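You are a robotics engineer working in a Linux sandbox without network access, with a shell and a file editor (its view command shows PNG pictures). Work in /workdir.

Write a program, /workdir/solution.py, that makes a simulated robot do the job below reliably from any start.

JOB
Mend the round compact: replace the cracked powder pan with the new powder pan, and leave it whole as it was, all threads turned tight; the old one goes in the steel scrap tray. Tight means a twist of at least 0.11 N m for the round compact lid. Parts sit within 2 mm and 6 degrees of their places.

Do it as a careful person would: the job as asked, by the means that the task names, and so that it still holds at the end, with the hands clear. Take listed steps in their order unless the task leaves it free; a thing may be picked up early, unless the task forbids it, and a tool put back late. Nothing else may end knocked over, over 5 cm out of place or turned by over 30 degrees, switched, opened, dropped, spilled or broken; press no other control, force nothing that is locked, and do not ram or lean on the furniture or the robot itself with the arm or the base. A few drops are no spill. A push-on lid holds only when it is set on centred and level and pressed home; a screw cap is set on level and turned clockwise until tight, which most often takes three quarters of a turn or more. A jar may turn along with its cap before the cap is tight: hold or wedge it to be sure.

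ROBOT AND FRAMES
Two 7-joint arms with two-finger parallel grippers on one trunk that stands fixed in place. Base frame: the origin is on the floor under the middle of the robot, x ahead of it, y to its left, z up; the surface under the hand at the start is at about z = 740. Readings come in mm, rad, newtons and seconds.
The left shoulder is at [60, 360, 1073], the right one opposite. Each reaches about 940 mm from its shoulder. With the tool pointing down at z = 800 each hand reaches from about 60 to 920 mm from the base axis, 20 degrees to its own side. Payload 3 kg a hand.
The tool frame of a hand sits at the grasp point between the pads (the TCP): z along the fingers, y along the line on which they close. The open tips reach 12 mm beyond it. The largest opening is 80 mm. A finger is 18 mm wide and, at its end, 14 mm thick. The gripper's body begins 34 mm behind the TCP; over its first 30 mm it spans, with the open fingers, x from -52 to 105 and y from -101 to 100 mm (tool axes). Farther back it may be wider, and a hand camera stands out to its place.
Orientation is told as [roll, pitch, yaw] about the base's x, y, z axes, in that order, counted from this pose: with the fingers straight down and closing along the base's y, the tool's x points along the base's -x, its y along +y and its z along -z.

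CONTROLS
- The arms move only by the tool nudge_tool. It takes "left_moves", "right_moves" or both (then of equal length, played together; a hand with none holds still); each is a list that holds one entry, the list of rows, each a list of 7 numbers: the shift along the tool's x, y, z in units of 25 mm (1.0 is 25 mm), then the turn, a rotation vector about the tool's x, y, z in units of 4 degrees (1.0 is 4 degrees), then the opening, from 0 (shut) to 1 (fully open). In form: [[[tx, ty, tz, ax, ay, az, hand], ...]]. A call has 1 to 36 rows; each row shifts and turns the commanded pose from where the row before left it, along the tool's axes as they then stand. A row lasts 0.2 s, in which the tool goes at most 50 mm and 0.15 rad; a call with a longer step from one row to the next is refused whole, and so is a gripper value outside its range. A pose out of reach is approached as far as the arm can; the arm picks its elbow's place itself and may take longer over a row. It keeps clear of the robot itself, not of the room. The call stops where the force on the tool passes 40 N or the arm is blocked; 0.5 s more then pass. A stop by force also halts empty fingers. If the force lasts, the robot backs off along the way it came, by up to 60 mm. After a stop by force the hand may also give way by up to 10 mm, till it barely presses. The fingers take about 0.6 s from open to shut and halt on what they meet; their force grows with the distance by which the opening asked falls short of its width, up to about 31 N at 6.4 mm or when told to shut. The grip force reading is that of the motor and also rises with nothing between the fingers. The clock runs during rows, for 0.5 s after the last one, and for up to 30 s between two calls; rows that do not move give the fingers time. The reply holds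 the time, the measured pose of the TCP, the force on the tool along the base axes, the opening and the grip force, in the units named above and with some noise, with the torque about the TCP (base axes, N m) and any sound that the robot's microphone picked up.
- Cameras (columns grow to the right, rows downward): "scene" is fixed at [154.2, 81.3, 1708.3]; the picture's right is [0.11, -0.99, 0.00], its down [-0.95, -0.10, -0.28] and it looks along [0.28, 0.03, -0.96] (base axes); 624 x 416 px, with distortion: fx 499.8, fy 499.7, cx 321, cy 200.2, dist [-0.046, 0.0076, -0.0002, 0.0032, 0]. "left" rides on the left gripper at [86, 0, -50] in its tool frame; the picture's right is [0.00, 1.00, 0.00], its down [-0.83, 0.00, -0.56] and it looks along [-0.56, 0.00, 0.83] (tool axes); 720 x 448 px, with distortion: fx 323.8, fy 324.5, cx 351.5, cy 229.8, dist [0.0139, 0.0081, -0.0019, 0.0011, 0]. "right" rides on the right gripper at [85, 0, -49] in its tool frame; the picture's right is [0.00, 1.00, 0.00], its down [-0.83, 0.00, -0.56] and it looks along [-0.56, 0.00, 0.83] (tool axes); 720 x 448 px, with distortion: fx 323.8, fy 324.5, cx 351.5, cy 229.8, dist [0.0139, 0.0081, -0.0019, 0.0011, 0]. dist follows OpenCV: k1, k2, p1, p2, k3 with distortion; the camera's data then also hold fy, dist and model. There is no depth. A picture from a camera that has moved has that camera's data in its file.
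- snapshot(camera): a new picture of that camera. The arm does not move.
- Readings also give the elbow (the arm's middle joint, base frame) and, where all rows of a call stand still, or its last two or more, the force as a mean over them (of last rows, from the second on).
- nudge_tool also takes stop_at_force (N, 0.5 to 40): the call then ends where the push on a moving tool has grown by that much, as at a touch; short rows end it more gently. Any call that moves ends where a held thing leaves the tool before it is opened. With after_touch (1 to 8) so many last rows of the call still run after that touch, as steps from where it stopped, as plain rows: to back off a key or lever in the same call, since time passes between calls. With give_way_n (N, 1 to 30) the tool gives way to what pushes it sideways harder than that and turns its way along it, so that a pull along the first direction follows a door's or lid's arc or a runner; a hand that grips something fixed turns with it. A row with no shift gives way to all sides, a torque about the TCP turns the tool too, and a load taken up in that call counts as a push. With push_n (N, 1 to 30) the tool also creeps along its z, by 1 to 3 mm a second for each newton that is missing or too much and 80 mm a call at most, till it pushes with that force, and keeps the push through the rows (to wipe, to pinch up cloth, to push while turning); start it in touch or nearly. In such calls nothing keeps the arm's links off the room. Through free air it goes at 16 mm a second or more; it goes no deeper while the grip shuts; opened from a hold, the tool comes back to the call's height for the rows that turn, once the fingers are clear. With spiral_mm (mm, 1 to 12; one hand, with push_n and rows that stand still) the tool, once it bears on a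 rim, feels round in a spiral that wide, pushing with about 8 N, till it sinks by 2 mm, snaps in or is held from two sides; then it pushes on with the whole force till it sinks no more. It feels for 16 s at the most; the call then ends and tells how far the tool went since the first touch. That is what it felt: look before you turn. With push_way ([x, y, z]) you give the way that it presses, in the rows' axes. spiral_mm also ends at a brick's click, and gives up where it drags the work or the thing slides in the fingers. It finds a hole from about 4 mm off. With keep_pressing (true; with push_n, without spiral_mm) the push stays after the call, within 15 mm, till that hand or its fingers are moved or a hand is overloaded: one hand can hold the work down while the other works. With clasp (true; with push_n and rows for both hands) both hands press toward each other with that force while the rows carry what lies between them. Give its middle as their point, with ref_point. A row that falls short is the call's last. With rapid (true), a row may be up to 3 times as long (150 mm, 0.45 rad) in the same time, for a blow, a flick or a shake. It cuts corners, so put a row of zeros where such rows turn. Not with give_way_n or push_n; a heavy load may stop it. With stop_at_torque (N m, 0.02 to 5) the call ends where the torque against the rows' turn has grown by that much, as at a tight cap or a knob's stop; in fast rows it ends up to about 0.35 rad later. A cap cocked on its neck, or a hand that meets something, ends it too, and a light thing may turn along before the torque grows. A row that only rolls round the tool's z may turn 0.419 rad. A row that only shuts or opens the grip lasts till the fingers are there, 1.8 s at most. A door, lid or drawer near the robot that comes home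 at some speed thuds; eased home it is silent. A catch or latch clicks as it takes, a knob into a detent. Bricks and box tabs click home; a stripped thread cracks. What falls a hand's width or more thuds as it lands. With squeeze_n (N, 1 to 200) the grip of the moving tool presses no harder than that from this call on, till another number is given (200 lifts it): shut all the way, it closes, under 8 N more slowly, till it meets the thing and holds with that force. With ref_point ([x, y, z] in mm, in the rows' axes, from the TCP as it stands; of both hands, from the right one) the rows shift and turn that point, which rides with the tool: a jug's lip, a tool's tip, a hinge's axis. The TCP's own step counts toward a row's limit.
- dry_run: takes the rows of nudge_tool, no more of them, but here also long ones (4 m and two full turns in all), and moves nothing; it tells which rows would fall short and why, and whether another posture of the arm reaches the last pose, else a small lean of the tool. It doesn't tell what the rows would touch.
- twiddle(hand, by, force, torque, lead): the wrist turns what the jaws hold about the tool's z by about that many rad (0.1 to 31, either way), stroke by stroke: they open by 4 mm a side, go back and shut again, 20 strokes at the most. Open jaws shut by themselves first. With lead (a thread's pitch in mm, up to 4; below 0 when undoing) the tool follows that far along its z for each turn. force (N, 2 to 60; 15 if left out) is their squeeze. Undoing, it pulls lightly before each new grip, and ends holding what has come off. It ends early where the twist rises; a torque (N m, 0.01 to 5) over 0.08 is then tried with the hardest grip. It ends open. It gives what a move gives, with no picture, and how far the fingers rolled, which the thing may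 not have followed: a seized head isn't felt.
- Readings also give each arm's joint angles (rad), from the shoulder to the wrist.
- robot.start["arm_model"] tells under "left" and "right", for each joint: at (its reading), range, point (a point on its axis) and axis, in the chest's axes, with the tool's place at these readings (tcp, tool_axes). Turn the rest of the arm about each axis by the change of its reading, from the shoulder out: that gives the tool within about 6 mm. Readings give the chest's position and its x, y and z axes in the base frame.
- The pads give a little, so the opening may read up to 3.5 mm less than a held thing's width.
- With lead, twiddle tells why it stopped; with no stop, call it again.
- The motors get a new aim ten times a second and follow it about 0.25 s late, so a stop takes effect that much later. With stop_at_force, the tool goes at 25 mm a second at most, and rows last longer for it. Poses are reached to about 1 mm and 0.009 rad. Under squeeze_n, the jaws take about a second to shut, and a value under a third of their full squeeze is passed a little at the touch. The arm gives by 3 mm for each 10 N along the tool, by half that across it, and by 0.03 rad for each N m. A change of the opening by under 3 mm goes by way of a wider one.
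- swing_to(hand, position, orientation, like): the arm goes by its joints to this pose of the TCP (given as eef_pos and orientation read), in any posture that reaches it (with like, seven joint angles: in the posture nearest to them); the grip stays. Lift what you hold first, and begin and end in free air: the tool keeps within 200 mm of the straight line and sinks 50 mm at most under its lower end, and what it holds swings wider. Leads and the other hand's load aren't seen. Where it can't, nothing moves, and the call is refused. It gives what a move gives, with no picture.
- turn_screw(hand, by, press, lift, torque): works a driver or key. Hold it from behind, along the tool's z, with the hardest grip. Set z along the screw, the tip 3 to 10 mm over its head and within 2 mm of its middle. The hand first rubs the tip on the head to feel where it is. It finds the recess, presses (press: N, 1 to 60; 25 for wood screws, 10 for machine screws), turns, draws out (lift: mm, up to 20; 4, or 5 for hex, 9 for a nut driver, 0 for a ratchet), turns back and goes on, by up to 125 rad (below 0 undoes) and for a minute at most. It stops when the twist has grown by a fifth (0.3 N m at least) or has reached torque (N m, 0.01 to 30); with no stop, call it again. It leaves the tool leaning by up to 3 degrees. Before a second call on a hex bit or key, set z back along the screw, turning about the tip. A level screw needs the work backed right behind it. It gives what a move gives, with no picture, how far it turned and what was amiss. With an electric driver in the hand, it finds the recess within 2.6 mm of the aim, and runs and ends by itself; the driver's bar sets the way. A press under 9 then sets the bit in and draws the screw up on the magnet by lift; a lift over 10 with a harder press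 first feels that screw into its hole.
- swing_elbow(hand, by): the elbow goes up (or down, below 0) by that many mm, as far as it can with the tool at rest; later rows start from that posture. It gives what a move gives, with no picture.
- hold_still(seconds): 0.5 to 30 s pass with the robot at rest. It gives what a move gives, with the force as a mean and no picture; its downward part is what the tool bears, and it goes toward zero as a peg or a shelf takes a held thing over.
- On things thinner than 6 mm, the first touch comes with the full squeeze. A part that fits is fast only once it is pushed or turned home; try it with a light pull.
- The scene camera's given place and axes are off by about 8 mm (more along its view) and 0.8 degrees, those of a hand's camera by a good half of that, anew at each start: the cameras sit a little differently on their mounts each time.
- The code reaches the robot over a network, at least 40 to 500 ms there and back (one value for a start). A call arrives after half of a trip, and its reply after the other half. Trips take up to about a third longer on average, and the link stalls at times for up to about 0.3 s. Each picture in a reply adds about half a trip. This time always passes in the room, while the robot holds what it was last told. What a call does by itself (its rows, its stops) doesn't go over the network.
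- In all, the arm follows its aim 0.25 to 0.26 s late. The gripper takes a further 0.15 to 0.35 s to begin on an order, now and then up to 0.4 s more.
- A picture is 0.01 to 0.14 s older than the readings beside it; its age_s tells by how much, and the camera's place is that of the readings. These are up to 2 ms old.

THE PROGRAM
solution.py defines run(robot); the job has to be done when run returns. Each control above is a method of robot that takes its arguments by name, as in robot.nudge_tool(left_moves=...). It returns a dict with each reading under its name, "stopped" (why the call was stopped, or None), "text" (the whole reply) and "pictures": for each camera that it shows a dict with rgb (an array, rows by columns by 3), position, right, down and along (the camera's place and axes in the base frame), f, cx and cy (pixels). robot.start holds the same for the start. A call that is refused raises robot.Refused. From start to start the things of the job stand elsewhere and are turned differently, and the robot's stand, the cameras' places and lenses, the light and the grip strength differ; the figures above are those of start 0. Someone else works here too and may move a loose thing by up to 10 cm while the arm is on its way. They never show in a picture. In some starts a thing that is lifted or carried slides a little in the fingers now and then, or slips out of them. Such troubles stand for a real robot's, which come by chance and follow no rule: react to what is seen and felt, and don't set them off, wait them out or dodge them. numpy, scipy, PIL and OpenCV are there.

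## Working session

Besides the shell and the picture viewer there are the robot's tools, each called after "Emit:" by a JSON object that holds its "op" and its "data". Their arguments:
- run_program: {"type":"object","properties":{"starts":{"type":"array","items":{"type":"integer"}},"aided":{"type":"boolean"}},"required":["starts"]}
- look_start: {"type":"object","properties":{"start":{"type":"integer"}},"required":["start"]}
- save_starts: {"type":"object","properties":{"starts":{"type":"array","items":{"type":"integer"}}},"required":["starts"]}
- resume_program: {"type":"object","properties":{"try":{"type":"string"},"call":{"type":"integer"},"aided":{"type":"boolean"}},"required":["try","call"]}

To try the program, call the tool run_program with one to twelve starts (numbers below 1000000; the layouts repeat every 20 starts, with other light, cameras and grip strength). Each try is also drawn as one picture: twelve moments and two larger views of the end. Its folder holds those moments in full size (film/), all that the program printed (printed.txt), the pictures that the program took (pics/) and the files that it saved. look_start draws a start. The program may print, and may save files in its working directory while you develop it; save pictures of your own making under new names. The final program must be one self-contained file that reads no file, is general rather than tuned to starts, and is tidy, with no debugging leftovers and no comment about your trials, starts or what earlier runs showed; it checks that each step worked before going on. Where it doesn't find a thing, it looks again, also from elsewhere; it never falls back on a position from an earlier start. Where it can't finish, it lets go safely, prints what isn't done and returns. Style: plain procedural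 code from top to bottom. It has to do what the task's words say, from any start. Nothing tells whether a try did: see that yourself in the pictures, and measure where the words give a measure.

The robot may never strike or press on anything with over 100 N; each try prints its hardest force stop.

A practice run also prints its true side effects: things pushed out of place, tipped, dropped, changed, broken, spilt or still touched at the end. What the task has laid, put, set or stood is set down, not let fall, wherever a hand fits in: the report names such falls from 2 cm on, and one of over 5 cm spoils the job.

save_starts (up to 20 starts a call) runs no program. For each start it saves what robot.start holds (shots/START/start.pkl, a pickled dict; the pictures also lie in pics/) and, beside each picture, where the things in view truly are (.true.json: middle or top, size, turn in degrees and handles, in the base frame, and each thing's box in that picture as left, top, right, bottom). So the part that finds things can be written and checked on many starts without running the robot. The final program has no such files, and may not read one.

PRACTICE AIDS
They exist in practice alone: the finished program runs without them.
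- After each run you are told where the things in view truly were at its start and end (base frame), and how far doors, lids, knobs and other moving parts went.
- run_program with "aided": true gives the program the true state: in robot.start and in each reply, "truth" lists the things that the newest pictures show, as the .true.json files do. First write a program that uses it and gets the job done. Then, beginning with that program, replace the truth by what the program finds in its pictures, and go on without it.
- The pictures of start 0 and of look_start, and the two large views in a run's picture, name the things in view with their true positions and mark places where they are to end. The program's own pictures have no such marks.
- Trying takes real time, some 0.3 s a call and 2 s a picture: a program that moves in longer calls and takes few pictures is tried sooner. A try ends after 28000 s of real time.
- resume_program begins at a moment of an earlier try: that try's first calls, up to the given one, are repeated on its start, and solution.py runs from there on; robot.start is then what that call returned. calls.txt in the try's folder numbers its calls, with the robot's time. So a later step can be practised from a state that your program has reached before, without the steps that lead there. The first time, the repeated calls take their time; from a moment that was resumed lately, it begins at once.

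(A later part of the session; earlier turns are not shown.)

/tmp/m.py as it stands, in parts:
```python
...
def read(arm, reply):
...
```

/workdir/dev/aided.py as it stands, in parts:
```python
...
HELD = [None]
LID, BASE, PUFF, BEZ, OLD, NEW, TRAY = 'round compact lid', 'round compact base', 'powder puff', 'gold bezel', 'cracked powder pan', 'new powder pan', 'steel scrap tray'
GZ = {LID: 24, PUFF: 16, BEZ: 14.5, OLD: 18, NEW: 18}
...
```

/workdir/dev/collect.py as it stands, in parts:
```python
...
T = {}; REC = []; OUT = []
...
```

```bash
cd /workdir; cat > dev/v1.py <<'E'
import pickle,glob,cv2,numpy as np,time
from types import SimpleNamespace
from scipy.optimize import least_squares
from scipy.spatial.transform import Rotation
np.set_printoptions(precision=2,suppress=True,linewidth=200)
UP=np.array([0,0,1.])
HUES={'purple':(-6,22,0.5),'pink':(25,16,0.28),'peach':(55,10,0.55),'gold':(68,10,0.6)}
def develop(picture,mount):
    rgb=cv2.GaussianBlur(picture['rgb'].astype(np.float32),(0,0),0.8)+2
    sample=rgb[::3,::3].reshape(-1,3)
    tint=np.log(sample[:,[0,2]]/sample[:,1:2])
    counts=cv2.GaussianBlur(np.histogram2d(*tint.T,bins=40,range=[[-.25,.25]]*2)[0],(0,0),1.5)
    common=(np.array(np.unravel_index(counts.argmax(),counts.shape))+.5)/80-.25
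    r,g,b=cv2.split(rgb/np.median(sample[abs(tint-common).max(1)<.04],axis=0))
    v=SimpleNamespace(picture=picture,light=(r+g+b)/3,chroma=(r-g)+1j*(r+g-2*b)/3**.5,rgb=(r,g,b))
    place(v,mount); return v
def place(v,mount):
    p=v.picture; A=np.array([p['right'],p['down'],p['along']]).T
    v.eye=np.array(p['position'])+A@mount[:3]; v.axes=A@Rotation.from_rotvec(mount[3:],degrees=True).as_matrix()
def pixels(v,P):
    p=v.picture; q=(P-v.eye)@v.axes; d=np.maximum(q[...,2],1); x,y=q[...,0]/d,q[...,1]/d
    k1,k2,p1,p2,k3=p['dist']; s=np.minimum(x*x+y*y,4); k=1+s*(k1+s*(k2+s*k3))
    return p['cx']+p['f']*(x*k+2*p1*x*y+p2*(s+2*x*x)),p['cy']+p['fy']*(y*k+p1*(s+2*y*y)+2*p2*x*y)
def sample(v,im,P,out=0):
    u,w=pixels(v,P); sh=u.shape
    return cv2.remap(im.astype(np.float32),u.reshape(len(u),-1).astype(np.float32),w.reshape(len(u),-1).astype(np.float32),cv2.INTER_LINEAR,borderValue=out).reshape(sh)
def ring(v,c,reach):
    a=np.linspace(0,2*np.pi,72,endpoint=False); way=np.c_[np.cos(a),np.sin(a),0*a]
    t=np.arange(-reach-1.5,reach+1.6,.25)
    prof=sample(v,v.chroma.imag,c+way[:,None]*(18+t)[:,None],np.nan)
    ridge=np.nan_to_num(np.minimum(prof[:,6:-6]-prof[:,:-12],prof[:,6:-6]-prof[:,12:])); sym=np.nan_to_num(2*prof[:,6:-6]-prof[:,:-12]-prof[:,12:])
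    k=ridge.argmax(1); good=ridge.max(1)>.06
    w=np.clip(sym-.5*sym[np.arange(72),k][:,None],0,None)*(abs(np.arange(sym.shape[1])-k[:,None])<6)
    off=(w*t[6:-6]).sum(1)/(w.sum(1)+1e-9)
    return ((c+way*(18+off)[:,None]-v.eye)@v.axes)[good]
def miss(v,rays,c,r):
    d=rays@v.axes.T; P=v.eye+d*((c[2]-v.eye[2])/d[:,2:]); return np.hypot(*(P-c)[:,:2].T)-r
def calibrate(views,c,fixz=None,free_r=False):
    cs=[c.copy() for v in views]; rays=[]
    for v in views:
        ci=c.copy()
        for reach in (8,4,2):
            R=ring(v,ci,reach)
            ci[:2]=least_squares(lambda p:miss(v,R,np.r_[p,ci[2]],18),ci[:2],loss='cauchy',f_scale=.5).x
        rays.append(R)
    def res(p):
        out=[p[:3]/40,p[3:6]/4,[(p[9]-18)*(0 if free_r else 30)],[0 if fixz is None else (p[8]-fixz)*10]]
        for v,R in zip(views,rays): place(v,p[:6]); out.append(miss(v,R,p[6:9],p[9]))
        return np.concatenate(out)
    p=least_squares(res,np.r_[np.zeros(6),c,18],loss='soft_l1',f_scale=.3).x
    res(p); rays=[ring(v,p[6:9],2) for v in views]
    p=least_squares(res,p,loss='cauchy',f_scale=.2).x; e=res(p)
    return p,np.median(abs(e[8:])),[len(r) for r in rays]
if __name__=='__main__':
  M={}
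  for f in sorted(glob.glob('runs/0[12][059]*/rec.pkl')):
    R=pickle.load(open(f,'rb')); rs=[r for r in R if r['tag'] in('calib','first')]
    c=np.array(rs[-1]['truth']['round compact lid']['centre'])+[0,0,16.]
    views=[develop(r['pic'],np.zeros(6)) for r in rs]
    for fz,fr in ((None,True),(796.2,False)):
        for v in views: place(v,np.zeros(6))
        t=time.time(); p,e,n=calibrate(views,c,fz,fr); print(f[5:-8],p[:6],p[6:9]-c,'r %.2f'%p[9],'e %.3f'%e,n,'%.1fs'%(time.time()-t))
    M[f]=p[:6]
  pickle.dump(M,open('dev/mounts.pkl','wb'))
E
python3 dev/v1.py
```

```text
015_start1 [-1.46  1.77 -6.17  0.71 -0.15 -0.21] [ 1.07 -0.28  1.66] r 19.20 e 0.057 [72, 72, 72, 72, 72, 72] 0.4s
015_start1 [-1.46  1.78 -6.18  0.71 -0.15 -0.22] [ 1.07 -0.28  1.66] r 19.20 e 0.059 [72, 72, 72, 72, 72, 72] 0.4s
019_start10 [ 5.76 -2.17  9.9  -0.23  0.21 -0.1 ] [ 0.6  -0.84  1.29] r 19.19 e 0.060 [72, 72, 72, 54, 72, 72] 0.5s
019_start10 [ 5.93 -1.94 10.22 -0.14  0.04 -0.15] [ 0.57 -0.9   1.12] r 19.05 e 0.078 [60, 72, 72, 55, 58, 72] 0.5s
019_start12 [ 1.73  1.33  0.5   0.43  0.05 -0.31] [-0.53 -0.56  1.72] r 19.23 e 0.053 [72, 72, 72, 51, 72, 72] 0.6s
019_start12 [ 1.82  1.2   0.49  0.38  0.01 -0.3 ] [-0.5  -0.55  1.63] r 19.23 e 0.058 [72, 72, 72, 51, 72, 72] 0.7s
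019_start2 [ 0.16 -2.82 -5.28 -0.27  0.18 -0.04] [-0.39 -0.3  -0.03] r 19.29 e 0.061 [72, 72, 72, 48, 72, 72] 0.4s
019_start2 [ 0.25 -2.61 -5.38 -0.24  0.14 -0.01] [-0.37 -0.32  0.19] r 19.27 e 0.055 [72, 72, 72, 49, 72, 72] 0.4s
019_start3 [-3.34  1.57 -0.19  0.4   0.36 -0.71] [-0.35  1.02  0.15] r 19.29 e 0.057 [72, 72, 72, 52, 72, 72] 0.7s
019_start3 [-3.33  1.63 -0.21  0.41  0.35 -0.71] [-0.34  1.01  0.2 ] r 19.29 e 0.055 [72, 72, 72, 52, 72, 72] 0.8s
019_start4 [-0.57  4.91  9.17 -0.24  0.18  0.03] [0.38 0.35 0.93] r 19.20 e 0.049 [72, 72, 72, 58, 72, 72] 0.7s
019_start4 [-0.53  4.84  9.23 -0.26  0.16  0.04] [0.38 0.35 0.87] r 19.20 e 0.051 [72, 72, 72, 58, 72, 72] 0.6s
019_start8 [-2.03 -1.28  9.89 -0.25  0.34 -0.31] [ 0.76  0.5  -0.45] r 19.41 e 0.078 [72, 72, 72, 72, 67, 64] 0.4s
019_start8 [-1.83 -0.92  9.51 -0.25  0.28 -0.16] [0.75 0.47 0.19] r 19.35 e 0.077 [72, 72, 72, 72, 67, 59] 0.5s
020_start10 [ 5.69 -2.52  9.92 -0.32  0.27 -0.11] [ 0.65 -0.71  1.09] r 19.21 e 0.046 [72, 72, 72, 72, 67, 72, 72] 0.5s
020_start10 [ 5.76 -2.67 10.01 -0.36  0.18 -0.16] [ 0.72 -0.71  0.79] r 19.15 e 0.071 [72, 72, 72, 71, 67, 71, 72] 0.7s
020_start12 [ 1.68  1.03  1.53  0.48  0.06 -0.47] [-0.51 -0.41  1.01] r 19.18 e 0.095 [72, 72, 72, 72, 62, 72, 72] 0.8s
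020_start12 [ 1.68  0.97  1.6   0.47  0.06 -0.48] [-0.51 -0.4   0.93] r 19.17 e 0.095 [72, 72, 72, 72, 62, 72, 72] 0.9s
020_start5 [ 0.77  1.82 -3.34  0.07 -0.59  0.17] [-1.01  0.18  1.26] r 19.13 e 0.044 [72, 72, 72, 72, 60, 72, 72] 0.4s
020_start5 [ 0.76  1.79 -3.34  0.07 -0.59  0.17] [-1.01  0.17  1.24] r 19.13 e 0.044 [72, 72, 72, 72, 60, 72, 72] 0.5s
020_start6 [-6.69  0.52 -5.76  0.03 -0.1   0.05] [-0.2   1.09  1.25] r 19.17 e 0.051 [72, 72, 72, 72, 50, 72, 72] 0.3s
020_start6 [-6.7   0.49 -5.75  0.03 -0.1   0.05] [-0.2   1.1   1.23] r 19.17 e 0.047 [72, 72, 72, 72, 50, 72, 72] 0.4s
020_start7 [ 2.69 -2.88 -4.72  0.07  0.13 -0.01] [-0.1   0.7   0.15] r 19.25 e 0.058 [72, 72, 72, 72, 72, 72, 72] 0.6s
020_start7 [ 2.69 -2.85 -4.76  0.08  0.13 -0.01] [-0.1  0.7  0.2] r 19.25 e 0.060 [72, 72, 72, 72, 72, 72, 72] 0.6s
020_start8 [-2.34 -0.05 10.9   0.06  0.45 -0.35] [0.75 0.47 0.25] r 19.18 e 0.043 [72, 72, 72, 72, 65, 72, 72] 0.7s
020_start8 [-2.41 -0.1  10.9   0.04  0.5  -0.33] [0.75 0.49 0.2 ] r 19.18 e 0.052 [72, 72, 72, 72, 65, 72, 72] 0.8s
```

```bash
cd /workdir; sed -i 's/(18+/(19.2+/g; s/ci\[2\]\],18)/ci[2]],19.2)/; s/(p\[9\]-18)/(p[9]-19.2)/; s/c,18\]/c,19.2]/' dev/v1.py; python3 dev/v1.py | awk 'NR%2==0'; cat > dev/t2.py <<'E'
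import sys; sys.path.insert(0,'dev')
from v1 import *
M=pickle.load(open('dev/mounts.pkl','rb'))
for f in sorted(glob.glob('runs/01[59]*/rec.pkl')):
    R=pickle.load(open(f,'rb')); print(f)
    for r in R:
        if r['tag'] in('gripped round compact lid','lifted round compact lid','hover round compact lid'):
            v=develop(r['pic'],M[f]); t=np.array(r['truth']['round compact lid']['centre'])+[0,0,16.]; c=t.copy()
            for reach in (4,2):
                Y=ring(v,c,reach); c=least_squares(lambda p:miss(v,Y,p,19.2),c,loss='cauchy',f_scale=.2).x
            print('  ',r['tag'][:7],'vs truth',c-t,'in tool',r['rot'].T@(c-r['pos']),len(Y))
E
python3 dev/t2.py
```

```text
015_start1 [-1.44  1.78 -6.17  0.72 -0.16 -0.22] [ 1.06 -0.28  1.64] r 19.20 e 0.055 [72, 72, 72, 72, 72, 72] 0.5s
019_start10 [ 5.72 -2.19  9.88 -0.24  0.23 -0.09] [ 0.59 -0.83  1.31] r 19.20 e 0.061 [72, 72, 72, 54, 72, 72] 0.5s
019_start12 [ 1.78  1.41  0.62  0.45  0.04 -0.33] [-0.53 -0.56  1.74] r 19.20 e 0.058 [72, 72, 72, 51, 72, 72] 0.3s
019_start2 [ 0.24 -2.59 -5.35 -0.24  0.15 -0.02] [-0.37 -0.32  0.19] r 19.27 e 0.054 [72, 72, 72, 48, 72, 72] 0.5s
019_start3 [-3.35  1.65 -0.19  0.42  0.36 -0.72] [-0.35  1.01  0.2 ] r 19.28 e 0.054 [72, 72, 72, 53, 72, 72] 0.3s
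019_start4 [-0.56  4.92  9.19 -0.24  0.17  0.03] [0.38 0.34 0.92] r 19.20 e 0.050 [72, 72, 72, 58, 72, 72] 0.8s
019_start8 [-1.76 -1.04  9.77 -0.25  0.23 -0.24] [0.69 0.49 0.2 ] r 19.41 e 0.075 [72, 72, 72, 72, 68, 72] 0.9s
020_start10 [ 5.66 -2.49  9.95 -0.3   0.28 -0.11] [ 0.63 -0.71  1.11] r 19.20 e 0.050 [72, 72, 72, 72, 68, 72, 72] 0.6s
020_start12 [ 1.73  0.58  2.14  0.49  0.02 -0.43] [-0.53 -0.43  0.2 ] r 19.20 e 0.090 [72, 72, 72, 72, 61, 72, 72] 0.4s
020_start5 [ 0.77  1.8  -3.35  0.07 -0.59  0.17] [-1.01  0.17  1.24] r 19.13 e 0.042 [72, 72, 72, 72, 60, 72, 72] 0.6s
020_start6 [-6.7   0.47 -5.75  0.02 -0.1   0.05] [-0.2   1.09  1.2 ] r 19.17 e 0.046 [72, 72, 72, 72, 50, 72, 72] 1.1s
020_start7 [ 2.69 -2.84 -4.73  0.08  0.13 -0.01] [-0.1   0.71  0.2 ] r 19.24 e 0.060 [72, 72, 72, 72, 72, 72, 72] 0.4s
020_start8 [-2.31 -0.09 10.94  0.06  0.43 -0.36] [0.74 0.45 0.2 ] r 19.20 e 0.041 [72, 72, 72, 72, 67, 72, 72] 0.9s
runs/015_start1/rec.pkl
   hover r vs truth [ 0.64 -0.26  1.73] in tool [-0.89  1.05 25.37] 72
   gripped vs truth [ 0.41 -0.56  1.67] in tool [-0.99  0.28 -9.47] 72
   lifted  vs truth [ 0.03 -0.96  1.64] in tool [  0.63  -0.74 -10.54] 72
   hover r vs truth [ 1.23 -0.71  1.63] in tool [ 0.35  0.39 26.17] 72
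   gripped vs truth [ 0.8  -0.49  1.6 ] in tool [-0.73 -0.76 -9.3 ] 72
   lifted  vs truth [ 0.62 -0.09  0.72] in tool [-0.42  0.67 -9.12] 72
runs/019_start10/rec.pkl
   hover r vs truth [ 1.01 -0.79  1.04] in tool [ 1.82 -0.63 27.16] 72
   gripped vs truth [ 0.72 -0.73  1.28] in tool [ 1.21 -0.55 -7.97] 38
   lifted  vs truth [ 0.95 -1.18  1.29] in tool [ 0.45 -0.8  -9.89] 33
   hover r vs truth [ 0.17 -1.08  0.93] in tool [-2.62 -0.17 27.87] 72
   gripped vs truth [ 0.38 -0.81  1.36] in tool [-0.9  -0.72 -8.16] 37
   lifted  vs truth [ 0.74 -0.69  0.76] in tool [ 0.14 -1.11 -8.06] 37
runs/019_start12/rec.pkl
   hover r vs truth [-0.16 -0.78  2.32] in tool [ 0.67  0.44 25.58] 72
   gripped vs truth [ 0.57 -0.75  2.37] in tool [ 0.46  0.2  -9.57] 56
   lifted  vs truth [-0.15 -0.39  1.85] in tool [  0.13  -0.56 -11.25] 51
   hover r vs truth [-0.23 -0.66  1.94] in tool [ 0.37  1.59 25.56] 72
   gripped vs truth [-0.25 -0.46  1.95] in tool [ 0.43 -0.57 -9.65] 56
   lifted  vs truth [-0.11 -0.08  2.26] in tool [ 0.66  0.01 -9.45] 56
runs/019_start2/rec.pkl
   hover r vs truth [-0.23 -0.35  0.49] in tool [-0.64 -0.57 27.21] 72
   gripped vs truth [-0.07 -0.49  0.41] in tool [ 0.16  0.59 -6.61] 72
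   lifted  vs truth [-1.37 -0.59  0.64] in tool [ -0.83  -0.21 -10.04] 57
   hover r vs truth [-1.2   0.05  0.24] in tool [ 2.08 -0.15 26.75] 72
   gripped vs truth [-1.2  -0.42  0.48] in tool [ 0.95 -0.37 -9.69] 67
   lifted  vs truth [-0.58  0.18 -0.07] in tool [ 0.13  0.44 -9.53] 66
runs/019_start3/rec.pkl
   hover r vs truth [-0.17  0.84  0.8 ] in tool [-0.02 -0.72 28.  ] 64
   gripped vs truth [-0.37  0.5   0.72] in tool [-0.64 -0.08 -6.62] 72
   lifted  vs truth [-0.79  0.53  0.49] in tool [ 2.06  0.69 -8.29] 72
   hover r vs truth [-1.2   0.28  0.59] in tool [ 0.22  2.73 27.52] 72
   gripped vs truth [-1.28  0.63  0.5 ] in tool [ 1.1   0.42 -8.7 ] 67
   lifted  vs truth [-0.98  0.11  0.49] in tool [ 0.47  0.42 -8.99] 66
runs/019_start4/rec.pkl
   hover r vs truth [-0.02  0.54  0.88] in tool [-0.87 -0.94 26.92] 64
   gripped vs truth [0.26 0.57 1.08] in tool [-0.51 -0.64 -8.38] 59
   lifted  vs truth [0.74 0.28 0.38] in tool [  0.36   0.59 -10.68] 49
   hover r vs truth [0.55 0.62 1.11] in tool [ 0.23  1.57 26.49] 72
   gripped vs truth [0.54 0.61 1.04] in tool [-0.64  0.51 -9.34] 53
   lifted  vs truth [-0.23  0.94  0.86] in tool [-1.58  0.23 -8.96] 53
runs/019_start8/rec.pkl
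   hover r vs truth [0.58 1.72 1.27] in tool [ 1.83 -0.35 25.04] 72
   gripped vs truth [-0.24  1.63  1.06] in tool [ 2.52  0.42 -9.25] 39
   lifted  vs truth [-1.72  0.93  0.43] in tool [ 11.57   1.06 -11.77] 43
```

```bash
cd /workdir; cat > dev/t3.py <<'E'
import sys; sys.path.insert(0,'dev')
from v1 import *
M=pickle.load(open('dev/mounts.pkl','rb'))
for f in sorted(glob.glob('runs/0[12][059]*/rec.pkl')):
    R=pickle.load(open(f,'rb')); side=R[-1]['side']; rs=[r for r in R if r['tag'] in('calib','first','survey') and r['side']==side]
    t=np.array(rs[-1]['truth']['round compact lid']['centre'])+[0,0,16.]
    views=[develop(r['pic'],M[f]) for r in rs]; rays=[]
    for v in views:
        c=t.copy()
        for reach in (5,3):
            Y=ring(v,c,reach); c[:2]=least_squares(lambda p:miss(v,Y,np.r_[p,c[2]],19.2),c[:2],loss='cauchy',f_scale=.3).x
        rays.append(Y)
    for world in (0,1):
        def res(p):
            out=[]
            for v,Y in zip(views,rays):
                place(v,p[:6]); v.axes=Rotation.from_rotvec(np.r_[p[9:11]*world,0],degrees=True).as_matrix()@v.axes
                out.append(miss(v,Y,p[6:9],19.2))
            return np.concatenate(out+[p[9:11]*.01])
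        p=least_squares(res,np.r_[M[f],t,0,0],loss='cauchy',f_scale=.2).x
        print(f[5:-8],p[:6],p[6:9]-t,p[9:],'%.3f'%np.mean(np.minimum(abs(res(p)),.4)))
E
python3 dev/t3.py
```

```text
015_start1 [-0.97  2.05 -6.15  0.86 -0.32 -0.41] [ 0.92 -0.28  1.52] [0. 0.] 0.089
015_start1 [-1.03  1.93 -6.21  0.81 -0.28 -0.38] [ 0.76 -0.38  1.49] [-0.06  0.07] 0.081
019_start10 [ 5.56 -2.26  9.91 -0.26  0.3  -0.17] [ 0.56 -0.82  1.26] [0. 0.] 0.081
019_start10 [ 6.05 -2.27  9.8  -0.26  0.11 -0.17] [ 0.84 -0.49  1.18] [ 0.17 -0.08] 0.066
019_start12 [ 1.38  1.32  0.7   0.44  0.2  -0.45] [-0.57 -0.54  1.67] [0. 0.] 0.125
019_start12 [ 0.88  1.65  0.77  0.57  0.43 -0.42] [-0.39 -0.95  1.84] [-0.22 -0.1 ] 0.112
019_start2 [ 0.24 -2.42 -5.06 -0.16  0.14 -0.06] [-0.4  -0.33  0.13] [0. 0.] 0.089
019_start2 [ 0.88 -2.79 -5.04 -0.33 -0.13  0.01] [-0.74  0.23 -0.14] [0.3  0.18] 0.046
019_start3 [-3.23  1.95  0.09  0.51  0.31 -0.73] [-0.35  0.97  0.25] [0. 0.] 0.078
019_start3 [-3.4   1.86  0.09  0.46  0.36 -0.73] [-0.62  0.89  0.28] [-0.02  0.09] 0.073
019_start4 [-0.58  4.94  9.18 -0.23  0.18  0.02] [0.37 0.34 0.92] [0. 0.] 0.075
019_start4 [-0.59  4.9   9.19 -0.25  0.18  0.02] [0.32 0.38 0.9 ] [0.02 0.02] 0.073
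019_start8 [-1.32 -0.03  9.99 -0.05  0.03 -0.08] [0.66 0.37 1.21] [0. 0.] 0.141
019_start8 [-0.87 -0.91 10.21 -0.4  -0.08 -0.07] [-0.13  0.76  0.63] [0.1  0.38] 0.136
020_start10 [ 5.67 -2.5   9.92 -0.33  0.28 -0.16] [ 0.65 -0.67  1.2 ] [0. 0.] 0.069
020_start10 [ 5.84 -2.29  9.91 -0.2   0.23 -0.15] [ 0.94 -0.58  1.2 ] [ 0.05 -0.15] 0.050
020_start12 [ 1.3   1.    1.48  0.43  0.25 -0.48] [-0.51 -0.41  1.17] [0. 0.] 0.132
020_start12 [ 1.43  0.97  1.49  0.44  0.19 -0.49] [-0.43 -0.3   1.06] [ 0.06 -0.04] 0.129
020_start5 [ 0.9   1.6  -3.39  0.03 -0.65  0.15] [-0.99  0.13  1.01] [0. 0.] 0.097
020_start5 [ 0.98  1.06 -3.33 -0.18 -0.71  0.07] [-1.4   0.46  0.71] [0.18 0.2 ] 0.083
020_start6 [-6.66  0.4  -5.81  0.   -0.12  0.05] [-0.19  1.08  1.16] [0. 0.] 0.059
020_start6 [-6.57  0.15 -5.82 -0.11 -0.16  0.06] [-0.4   1.25  1.01] [0.09 0.12] 0.050
020_start7 [ 2.65 -2.82 -4.67  0.03  0.14  0.09] [-0.1   0.73  0.38] [0. 0.] 0.081
020_start7 [ 2.69 -2.76 -4.7   0.04  0.12  0.08] [-0.07  0.77  0.43] [ 0.03 -0.01] 0.081
020_start8 [-2.32 -0.08 10.91  0.06  0.43 -0.37] [0.75 0.45 0.24] [0. 0.] 0.060
020_start8 [-2.2  -0.21 10.95 -0.02  0.37 -0.43] [0.58 0.55 0.21] [0.05 0.08] 0.052
```

```bash
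cd /workdir; cat > dev/t4.py <<'E'
import sys; sys.path.insert(0,'dev')
from v1 import *
for f in ['runs/020_start10/rec.pkl','runs/020_start6/rec.pkl','runs/015_start1/rec.pkl']:
    R=pickle.load(open(f,'rb')); side=R[-1]['side']
    print(f)
    for r in [r for r in R if r['side']==side][:11]:
        p=r['pic']; A=np.array([p['right'],p['down'],p['along']]).T
        print('  ',r['tag'][:7],r['rot'].T@(np.array(p['position'])-r['pos']),Rotation.from_matrix(r['rot'].T@A).as_euler('zyx',degrees=True), 'yaw',Rotation.from_matrix(r['rot']@np.diag([-1,1,-1])).as_euler('xyz',degrees=True).round())
print({k:v for k,v in p.items() if k!='rgb'})
E
python3 dev/t4.py
```

```text
runs/020_start10/rec.pkl
   survey [ 86.13  -0.9  -51.97] [ 90.19 -34.06   0.11] yaw [ 0. 24. -0.]
   first [ 85.2   -0.54 -51.1 ] [ 90.03 -34.18   0.07] yaw [-0.  0. -0.]
   calib [ 85.48  -0.66 -51.51] [ 90.06 -34.19   0.07] yaw [-0. 22. -0.]
   calib [ 85.8   -0.75 -51.13] [ 90.12 -34.33   0.08] yaw [-0.  0.  0.]
   calib [ 85.5    0.81 -51.4 ] [ 90.23 -34.23   0.16] yaw [ -0.   0. -90.]
   calib [ 87.03   0.25 -51.5 ] [ 90.02 -34.29  -0.04] yaw [  -0.    0. -170.]
   calib [ 85.37   0.57 -51.02] [ 90.14 -34.23   0.14] yaw [ -0. -12. -90.]
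   calib [ 85.6   -0.67 -51.27] [ 90.09 -34.16   0.05] yaw [ 0. -0. -0.]
runs/020_start6/rec.pkl
   survey [ 85.9    0.72 -50.4 ] [ 89.98 -34.28   0.04] yaw [ 0. 24.  0.]
   first [ 86.75   0.76 -50.94] [ 90.   -34.28   0.12] yaw [0. 0. 0.]
   calib [ 86.95   0.92 -51.09] [ 89.98 -34.25   0.07] yaw [-0. 22. -0.]
   calib [ 86.55   0.69 -50.87] [ 90.09 -34.34   0.08] yaw [-0.  0.  0.]
   calib [ 86.7   -0.28 -51.17] [ 89.92 -34.21  -0.1 ] yaw [  0.  -0. -90.]
   calib [ 86.22  -1.11 -51.22] [ 89.84 -34.15  -0.15] yaw [  -0.    0. -170.]
   calib [ 86.94   0.48 -51.16] [ 89.8  -34.32  -0.19] yaw [  0. -12. -90.]
   calib [ 86.7    1.43 -50.95] [ 90.14 -34.29   0.05] yaw [0. 0. 0.]
runs/015_start1/rec.pkl
   survey [ 85.44  -0.4  -51.31] [ 89.92 -34.02  -0.14] yaw [-0. 24.  0.]
   first [ 85.3   -0.67 -50.93] [ 89.85 -34.27  -0.24] yaw [-0.  0. -0.]
   calib [ 85.93  -0.54 -51.21] [ 89.93 -34.22  -0.04] yaw [ 0. 20.  0.]
   calib [ 86.16  -0.75 -50.76] [ 90.18 -34.23   0.15] yaw [ 0. -0. 60.]
   calib [ 87.    -0.43 -50.47] [ 90.23 -34.27  -0.04] yaw [ -0.  15. 120.]
   calib [ 87.47  -0.48 -50.61] [ 90.06 -34.33   0.01] yaw [ -0. -10. 120.]
   calib [ 85.5   -0.28 -51.17] [ 89.89 -34.16  -0.07] yaw [ 0. -0. -0.]
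   hover r [ 85.41   0.6  -50.83] [ 89.99 -34.24  -0.06] yaw [  0.   0. -54.]
   gripped [ 85.11   0.78 -50.93] [ 90.06 -34.25   0.07] yaw [  0.   0. -54.]
   unscrew [ 86.67   1.07 -51.05] [ 89.97 -34.28  -0.06] yaw [   0.    0. -122.]
   opened [ 85.35   0.73 -50.65] [ 90.78 -34.25   0.44] yaw [ 0. -0.  1.]
{'position': array([292.1,  -9.6, 871.6]), 'right': array([-0.,  1.,  0.]), 'down': array([ 0.82, -0.  ,  0.57]), 'along': array([ 0.57,  0.  , -0.82]), 'f': 323.8, 'cx': 351.5, 'cy': 229.8, 'fy': 324.5, 'dist': array([ 0.01,  0.01, -0.  ,  0.  ,  0.  ]), 'model': 'radial', 'age_s': 0.139}
```

```bash
cd /workdir; cat > dev/v2.py <<'E'
import sys; sys.path.insert(0,'dev')
from v1 import *
import v1
def load(pattern='runs/0[12][059]*/rec.pkl'):
    M=pickle.load(open('dev/mounts.pkl','rb'))
    for f in sorted(glob.glob(pattern)):
        R=pickle.load(open(f,'rb')); rs=[r for r in R if r['tag'] in('calib','first')]
        A=np.vstack([np.c_[r['rot'],np.eye(3)[:,:2]] for r in rs]); b=np.concatenate([r['pic']['position']-r['pos'] for r in rs])
        d=np.r_[np.linalg.lstsq(A,b,rcond=None)[0][3:],0]
        c=np.array(rs[-1]['truth']['round compact lid']['centre'])+[0,0,16.]
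        p,e,n=calibrate([develop(r['pic'],np.zeros(6)) for r in rs],c); d[2]=p[8]-796.3
        for r in R:
            if r['side']==rs[0]['side']: r['pic']['position']=r['pic']['position']-d; r['mount']=p[:6]
            else: r['mount']=np.zeros(6)
        print(f,'shift',d,'left',p[6:9]-d-c)
        yield f,R
if __name__=='__main__':
    for f,R in load(): pickle.dump(R,open('/tmp/cal_'+f.split('/')[1]+'.pkl','wb'))
E
python3 dev/v2.py
cat > dev/zoom.py <<'E'
import sys; sys.path.insert(0,'dev')
from v1 import *
R=pickle.load(open('/tmp/cal_019_start2.pkl','rb')); ims=[]
for i,n,circ in ((7,'round compact base',[(29,0),(29.5,44)]),(59,'round compact lid',[(29.5,0),(29.5,32)]),(41,'round compact base',[(29,0),(29,12),(26,17)]),(31,'round compact base',[(29,0),(29,12),(26,17),(20,25)]),(24,'gold bezel',[(25,0),(25,13)]),(45,'gold bezel',[(25,0),(25,13)]),(17,'powder puff',[(21,0),(21,11)]),(52,'powder puff',[(21,0),(21,11)]),(38,'new powder pan',[(20,0),(20,13)]),(62,'gold bezel',[(25,0),(25,13)]),(48,'round compact base',[(29,0),(29,12),(20,25)]),(55,'gold bezel',[(25,0),(25,13)])):
    r=R[i]; v=develop(r['pic'],r['mount']); t=r['truth'][n]; c=np.array(t['centre'],float); c[2]=t['foot_top_z'][0]
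    u,w=pixels(v,c+UP*circ[-1][1]/2); s=4 if 'lid' not in n and i!=7 else 2.4; h=200/s
    M=np.array([[s,0,-s*(u-h)],[0,s,-s*(w-h)]]); im=cv2.warpAffine(np.clip(r['pic']['rgb'][:,:,::-1]*1.5,0,255).astype(np.uint8),M,(400,400),flags=cv2.INTER_CUBIC)
    a=np.linspace(0,6.28,50)
    for rr,hh in circ:
        for x,y in zip(*pixels(v,c+np.c_[rr*np.cos(a),rr*np.sin(a),hh+0*a])): cv2.circle(im,(int(s*(x-u+h)),int(s*(y-w+h))),1,(0,255,0),-1)
    ims.append(im)
cv2.imwrite('pics/v.png',np.vstack([np.hstack(ims[i:i+4]) for i in (0,4,8)]))
E
python3 dev/zoom.py
```

```text
runs/015_start1/rec.pkl shift [ 0.83 -0.47  1.36] left [0.24 0.19 0.3 ]
runs/019_start10/rec.pkl shift [ 0.62 -0.37  1.02] left [-0.03 -0.47  0.3 ]
runs/019_start12/rec.pkl shift [-0.03 -0.27  1.46] left [-0.5 -0.3  0.3]
runs/019_start2/rec.pkl shift [-0.54 -0.01 -0.31] left [ 0.15 -0.3   0.3 ]
runs/019_start3/rec.pkl shift [-0.23  0.76 -0.17] left [-0.13  0.25  0.3 ]
runs/019_start4/rec.pkl shift [0.27 0.67 0.63] left [ 0.11 -0.33  0.3 ]
runs/019_start8/rec.pkl shift [0.23 0.89 0.17] left [ 0.45 -0.41  0.3 ]
runs/020_start10/rec.pkl shift [ 0.76 -0.55  0.84] left [-0.13 -0.15  0.3 ]
runs/020_start12/rec.pkl shift [-0.19 -0.42  0.75] left [-0.32 -0.01  0.3 ]
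runs/020_start5/rec.pkl shift [-0.75  0.55  0.94] left [-0.26 -0.38  0.3 ]
runs/020_start6/rec.pkl shift [-0.29  0.76  0.91] left [0.1  0.33 0.3 ]
runs/020_start7/rec.pkl shift [ 0.01  1.01 -0.14] left [-0.11 -0.31  0.3 ]
runs/020_start8/rec.pkl shift [ 0.15  0.69 -0.03] left [ 0.6  -0.24  0.3 ]
```

View /workdir/pics/v.png

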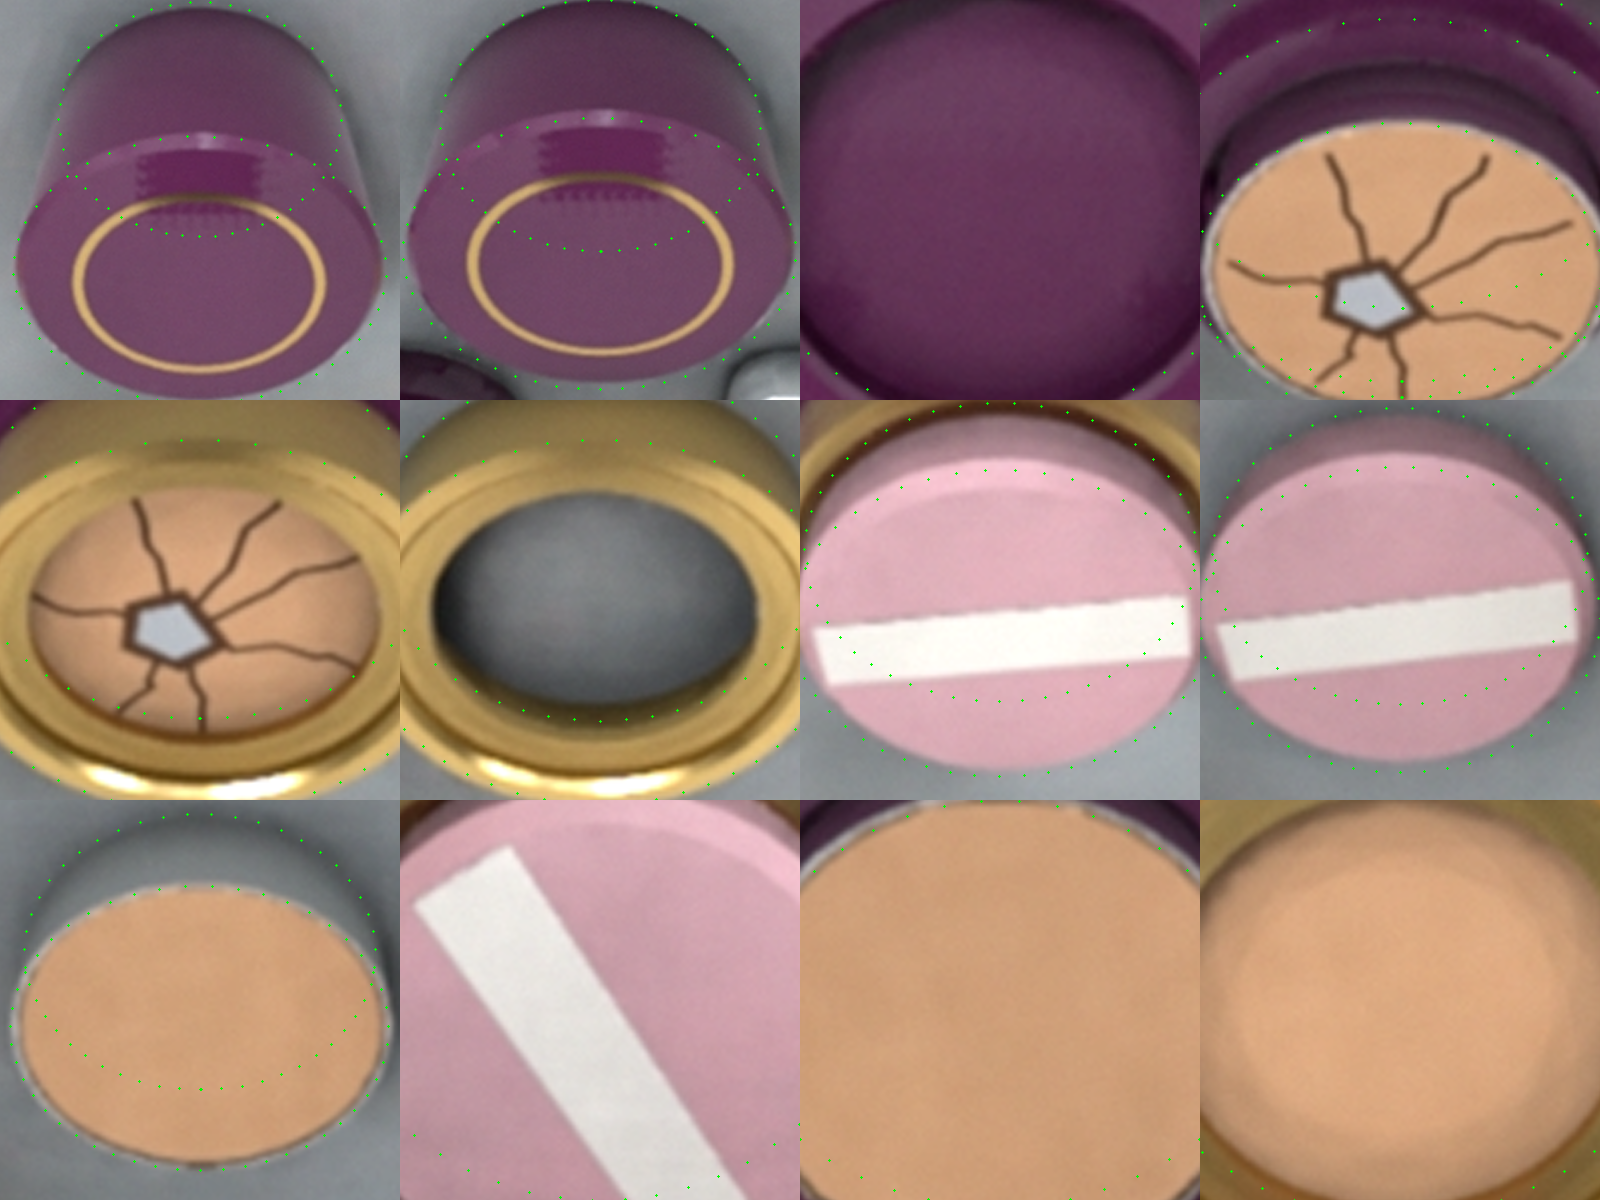

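```bash
cd /workdir; cat > dev/v3.py <<'E'
import sys; sys.path.insert(0,'dev')
from v1 import *
HUES={'purple':(-6,26,0.42),'pink':(24,18,0.26),'peach':(55,10,0.5),'gold':(68,11,0.5)}
OUT={'compact':('purple',[(28.7,.5),(29.3,42)]),'lid':('purple',[(29.3,0),(29.3,30)]),'base':('purple',[(28.7,.5),(28.7,11.5),(25.5,17)]),
 'pan':('peach',[(19,12.5)]),'puff':('pink',[(20.5,1.5),(20.8,9)]),'bezel':('gold',[(24.8,0),(24.8,12)])}
ANG=np.linspace(0,2*np.pi,72,endpoint=False); WAYS=np.c_[np.cos(ANG),np.sin(ANG),0*ANG]
def colour(v,name):
    hue,spread,sat=HUES[name]; tint=v.chroma/v.light
    off=abs(np.angle(tint*np.exp(-1j*np.radians(hue)),deg=True))
    return (np.clip(abs(tint)/sat,0,1)*np.clip(2-2*off/spread,0,1)).astype(np.float32)
def outline(v,circles,c,ways):
    r,h=np.array(circles,float).T
    ext=(((c-v.eye)@ways.T)[...,None]+r)/(v.eye[2]-c[...,2:,None]-h)
    k=ext.argmax(-1); return r[k],h[k]
def search(v,name,near,radius):
    col,circles=OUT[name]; im=colour(v,col); s=np.arange(-radius,radius+1,2.5)
    c=near+np.stack(np.meshgrid(s,s,[0]),-1).reshape(-1,3); ways=WAYS[::3]
    r,h=outline(v,circles,c,ways); P=c[:,None]+r[...,None]*ways+h[...,None]*UP
    sc=(sample(v,im,P-2.5*ways)-sample(v,im,P+2.5*ways)).mean(1)
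    return c[sc.argmax()],sc.max()
def edges(v,name,c,reach):
    col,circles=OUT[name]; r,h=outline(v,circles,c,WAYS); t=np.arange(-reach-1,reach+1.1,.25)
    P=c+r[:,None]*WAYS+h[:,None]*UP
    prof=sample(v,colour(v,col),P[:,None]+WAYS[:,None]*t[:,None],np.nan)
    drop=np.nan_to_num(prof[:,:-8]-prof[:,8:]); best=drop.max(1,keepdims=True)
    w=np.clip(drop-.6*best,0,None)*(abs(np.arange(drop.shape[1])-drop.argmax(1)[:,None])<7)
    off=(w@t[4:-4])/(w.sum(1)+1e-9); good=best[:,0]>.3
    return ((P+WAYS*off[:,None]-v.eye)@v.axes)[good],r[good],h[good]
def miss2(v,E,c):
    rays,r,h=E; d=rays@v.axes.T; P=v.eye+d*((c[2]+h-v.eye[2])/d[:,2])[:,None]; return np.hypot(*(P-c)[:,:2].T)-r
def fit(v,name,c,n=2):
    c=c.copy()
    for reach in (4,2):
        E=edges(v,name,c,reach)
        if len(E[0])<10: return c,0,E
        c[:n]=least_squares(lambda p:miss2(v,E,np.r_[p,c[n:]]),c[:n],loss='cauchy',f_scale=.4).x
    return c,np.sum(abs(miss2(v,E,c))<.7)/72,E
L,B,PF,BZ,O,N='round compact lid','round compact base','powder puff','gold bezel','cracked powder pan','new powder pan'
CASES=[('first',B,'compact',752),('calib',B,'compact',752),('hover '+L,L,'lid',None),('after '+L,L,'lid',None),('hover '+PF,PF,'puff',None),('after '+PF,PF,'puff',None),('hover '+BZ,BZ,'bezel',None),('after '+BZ,BZ,'bezel',None),('hover '+O,O,'pan',764),('hover '+N,N,'pan',752),('after '+O,O,'pan',756),('after '+N,N,'pan',764),('beyond '+N,B,'base',752),('beyond '+BZ,B,'base',752),('beyond '+PF,BZ,'bezel',769),('beyond '+L,BZ,'bezel',769),('beyond '+L,B,'base',752)]
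if __name__=='__main__':
  RS={f:pickle.load(open(f,'rb')) for f in sorted(glob.glob('/tmp/cal_01*.pkl'))}
  for tag,n,name,z in CASES:
    rows=[];res={}
    for f,R in RS.items():
        last=len(R) if f[-6:-4] not in('10','12','t8') else 10 if f[-5]=='8' else 32
        for i,r in enumerate(R[:last]):
            if r['tag']!=tag or (tag.startswith('beyond') and i<38): continue
            t=r['truth'][n]; c=np.array(t['centre'],float); c[2]=z or t['foot_top_z'][0]
            if c[2]>800: continue
            v=develop(r['pic'],r['mount']); g,sc=search(v,name,c+[3.3,-7.1,0],60); p,q,E=fit(v,name,g); p3=fit(v,name,g,3)[0]
            rows.append([*(r['rot'].T@(p-c))[:2],sc,q,p3[2]-c[2],np.linalg.norm(p-c)])
            if np.linalg.norm(p-c)>1.2: print('   off',f[9:-4],i,p-c,sc,q)
            m=miss2(v,E,c)
            for h in set(E[2]): res.setdefault(float(h),[]).append(np.median(m[E[2]==h]))
    a=np.array(rows); print(tag[:22].ljust(22),name.ljust(7),len(a),'bias',np.median(a[:,:2],0),'sd',a[:,:2].std(0),'score %.2f q %.2f'%(a[:,2].min(),a[:,3].min()),'dz %.2f sd %.2f'%(np.median(a[:,4]),a[:,4].std()),{k:round(float(np.median(x)),2) for k,x in res.items()})
E
python3 dev/v3.py
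```

```text
first                  compact 7 bias [-0.07 -0.3 ] sd [0.34 0.3 ] score 0.78 q 0.89 dz -0.61 sd 0.21 {0.5: -0.22, 42.0: -0.05}
   off 015_start1 7 [1.08 0.54 0.  ] 0.8478348 0.9444444444444444
   off 019_start10 6 [-1.3  -1.85  0.  ] 0.8893873 0.6944444444444444
   off 019_start4 6 [-0.62 -1.55  0.  ] 0.86277276 0.7638888888888888
calib                  compact 35 bias [-0.42 -0.19] sd [0.54 0.34] score 0.44 q 0.57 dz 0.38 sd 0.38 {0.5: -0.25, 42.0: 0.33}
   off 019_start12 8 [-0.98  1.22  0.  ] 0.68803793 0.5555555555555556
   off 019_start2 8 [-0.81  1.    0.  ] 0.64181036 0.6111111111111112
   off 019_start3 8 [-1.18  1.62  0.  ] 0.6287754 0.5138888888888888
   off 019_start4 8 [-1.38  0.74  0.  ] 0.519553 0.5833333333333334
   off 019_start4 59 [ 1.54 -0.23  0.  ] 0.8544434 0.7777777777777778
   off 019_start8 8 [ 0.71 -2.27  0.  ] 0.72375375 0.6388888888888888
hover round compact li lid     11 bias [-1.28  0.04] sd [0.66 0.35] score 0.52 q 0.51 dz 0.37 sd 0.53 {0.0: -0.23, 30.0: 0.58}
   off 015_start1 65 [-6.38  3.2   0.  ] 0.4408354 0.3472222222222222
   off 019_start2 65 [-1.49 -0.22  0.  ] 0.58219534 0.6111111111111112
   off 019_start3 65 [-1.41 -0.61  0.  ] 0.48835757 0.5416666666666666
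   off 019_start4 65 [-1.56 -0.32  0.  ] 0.49911928 0.6388888888888888
after round compact li lid     10 bias [-0.71 -0.15] sd [2.39 0.67] score 0.44 q 0.35 dz 0.68 sd 0.75 {0.0: -0.15, 30.0: 0.54}
   off 019_start10 17 [ 1.34 -0.5   0.  ] 0.91861105 0.8472222222222222
   off 019_start2 17 [1.36 0.2  0.  ] 0.8678457 0.625
hover powder puff      puff    10 bias [-0.53  0.05] sd [0.54 0.4 ] score 0.83 q 0.57 dz 2.11 sd 0.54 {9.0: 0.75, 1.5: 0.2}
after powder puff      puff    10 bias [-0.01 -0.26] sd [0.34 0.45] score 0.83 q 0.56 dz 2.21 sd 0.41 {9.0: 0.86, 1.5: 0.23}
   off 015_start1 24 [ 2.1  -0.28  0.  ] 0.92548734 0.5972222222222222
   off 019_start10 24 [ 1.96 -0.44  0.  ] 0.90240765 0.5833333333333334
   off 019_start12 24 [1.95 0.35 0.  ] 0.9302526 0.5694444444444444
   off 019_start2 24 [2.15 0.48 0.  ] 0.9233144 0.5
   off 019_start3 24 [ 2.17 -0.16  0.  ] 0.89639825 0.5138888888888888
   off 019_start4 24 [2.73 0.5  0.  ] 0.99385166 0.5833333333333334
hover gold bezel       bezel   10 bias [-1.96  0.1 ] sd [0.9  0.39] score 0.88 q 0.40 dz 2.45 sd 0.61 {0.0: -0.7, 12.0: 1.71}
   off 015_start1 51 [2.69 0.21 0.  ] 0.99451566 0.5555555555555556
   off 019_start2 51 [ 2.41 -0.34  0.  ] 0.90030557 0.5833333333333334
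   off 019_start3 51 [2.62 0.   0.  ] 0.9304716 0.5694444444444444
   off 019_start4 51 [1.8  0.08 0.  ] 0.9496663 0.6666666666666666
after gold bezel       bezel   10 bias [-0.58 -0.11] sd [1.06 0.31] score 0.81 q 0.40 dz 2.73 sd 0.64 {0.0: -0.36, 12.0: 1.82}
   off 019_start10 31 [ 1.26 -0.43  0.  ] 0.95261604 0.7916666666666666
hover cracked powder p pan     6 bias [-0.69 -0.14] sd [0.51 0.31] score 0.95 q 0.60 dz 2.21 sd 0.18 {12.5: 0.49}
hover new powder pan   pan     4 bias [-0.6   0.13] sd [0.32 0.3 ] score 0.89 q 0.54 dz 2.83 sd 0.38 {12.5: 0.57}
   off 015_start1 37 [1.24 0.27 0.  ] 0.9694381 0.6944444444444444
after cracked powder p pan     4 bias [-0.78  0.19] sd [0.4  0.22] score 0.96 q 0.57 dz 2.56 sd 0.24 {12.5: 0.55}
   off 019_start4 44 [ 1.43 -0.02  0.  ] 0.9972835 0.7083333333333334
after new powder pan   pan     4 bias [-0.81 -0.08] sd [0.42 0.21] score 0.99 q 0.62 dz 2.33 sd 0.25 {12.5: 0.45}
   off 015_start1 41 [1.68 0.29 0.  ] 0.9483101 0.8333333333333334
beyond new powder pan  base    4 bias [-0.56 -0.07] sd [0.52 0.22] score 0.94 q 0.56 dz 1.41 sd 0.52 {0.5: -0.12, 17.0: 0.58, 11.5: 0.55}
beyond gold bezel      base    4 bias [-0.59 -0.14] sd [0.25 0.24] score 0.68 q 0.54 dz 1.39 sd 0.34 {0.5: -0.22, 17.0: 0.93, 11.5: 0.51}
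   off 019_start2 55 [ 2.2  -0.19  0.  ] 0.9601868 0.4305555555555556
   off 019_start3 55 [ 1.51 -0.04  0.  ] 0.99812204 0.4861111111111111
beyond powder puff     bezel   4 bias [-1.13  0.3 ] sd [0.73 0.43] score 0.94 q 0.43 dz 1.50 sd 0.21 {0.0: -2.02, 12.0: 0.6}
   off 015_start1 62 [-1.27 -1.34  0.  ] 0.40520033 0.375
   off 019_start2 62 [1.65 2.01 0.  ] 0.32941636 0.3333333333333333
beyond round compact l bezel   4 bias [-1.21 -0.38] sd [1.19 0.59] score 0.19 q 0.33 dz 3.06 sd 0.59 {0.0: -1.0, 12.0: 0.78}
beyond round compact l base    4 bias [0.33 0.05] sd [0.72 0.37] score 0.20 q 0.26 dz 4.92 sd 0.63 {0.5: -0.11, 11.5: 0.83}
```

```bash
cd /workdir; python3 - <<'E'
s=open('dev/v3.py').read()
s=s.replace("""def colour(v,name):
    hue,spread,sat=HUES[name]; tint=v.chroma/v.light
    off=abs(np.angle(tint*np.exp(-1j*np.radians(hue)),deg=True))
    return (np.clip(abs(tint)/sat,0,1)*np.clip(2-2*off/spread,0,1)).astype(np.float32)""","""def colour(v,name,top=1):
    hue,spread,sat=HUES[name]; tint=v.chroma/v.light
    off=abs(np.angle(tint*np.exp(-1j*np.radians(hue)),deg=True))
    return (np.clip(abs(tint)/sat,0,top)*np.clip(2-2*off/spread,0,1)).astype(np.float32)""").replace("prof=sample(v,colour(v,col),","prof=sample(v,colour(v,col,1.4),")
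open('dev/v3.py','w').write(s)
E
cat > dev/t5.py <<'E'
import sys; sys.path.insert(0,'dev')
from v3 import *
import matplotlib; matplotlib.use('Agg'); import matplotlib.pyplot as plt
RS={f:pickle.load(open(f,'rb')) for f in sorted(glob.glob('/tmp/cal_01*.pkl'))}
cs=[('hover '+PF,PF,'puff',779),('hover '+PF,PF,'puff',752),('hover '+BZ,BZ,'bezel',769),('hover '+BZ,BZ,'bezel',752),('beyond '+PF,BZ,'bezel',769),('beyond '+L,BZ,'bezel',769),('hover '+N,N,'pan',752),('beyond '+BZ,N,'pan',764),('beyond '+N,B,'base',752),('beyond '+BZ,B,'base',752),('beyond '+PF,B,'base',752),('beyond '+L,PF,'puff',779)]
fig,ax=plt.subplots(3,4,figsize=(16,10))
for a,(tag,n,name,z) in zip(ax.flat,cs):
    for f,R in RS.items():
        last=len(R) if f[-6:-4] not in('10','12','t8') else 10 if f[-5]=='8' else 32
        for i,r in enumerate(R[:last]):
            if r['tag']!=tag or (tag.startswith('beyond') and i<38): continue
            t=r['truth'][n]; c=np.array(t['centre'],float)
            if abs(t['foot_top_z'][0]-z)>3: continue
            c[2]=z; v=develop(r['pic'],r['mount']); E=edges(v,name,c,3); m=miss2(v,E,c)
            d=E[0]@v.axes.T; P=(v.eye+d*((c[2]+E[2]-v.eye[2])/d[:,2])[:,None]-c)@r['rot']
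            a.plot(np.degrees(np.arctan2(P[:,1],P[:,0])),m,'.',ms=4)
    a.set_title(f'{tag} {name} {z}'); a.set_ylim(-3,3); a.grid()
plt.tight_layout(); plt.savefig('pics/v.png',dpi=90)
E
python3 dev/t5.py
```

```text
Traceback (most recent call last):
  File "/workdir/dev/t5.py", line 3, in <module>
    import matplotlib; matplotlib.use('Agg'); import matplotlib.pyplot as plt
    ^^^^^^^^^^^^^^^^^
ModuleNotFoundError: No module named 'matplotlib'
```

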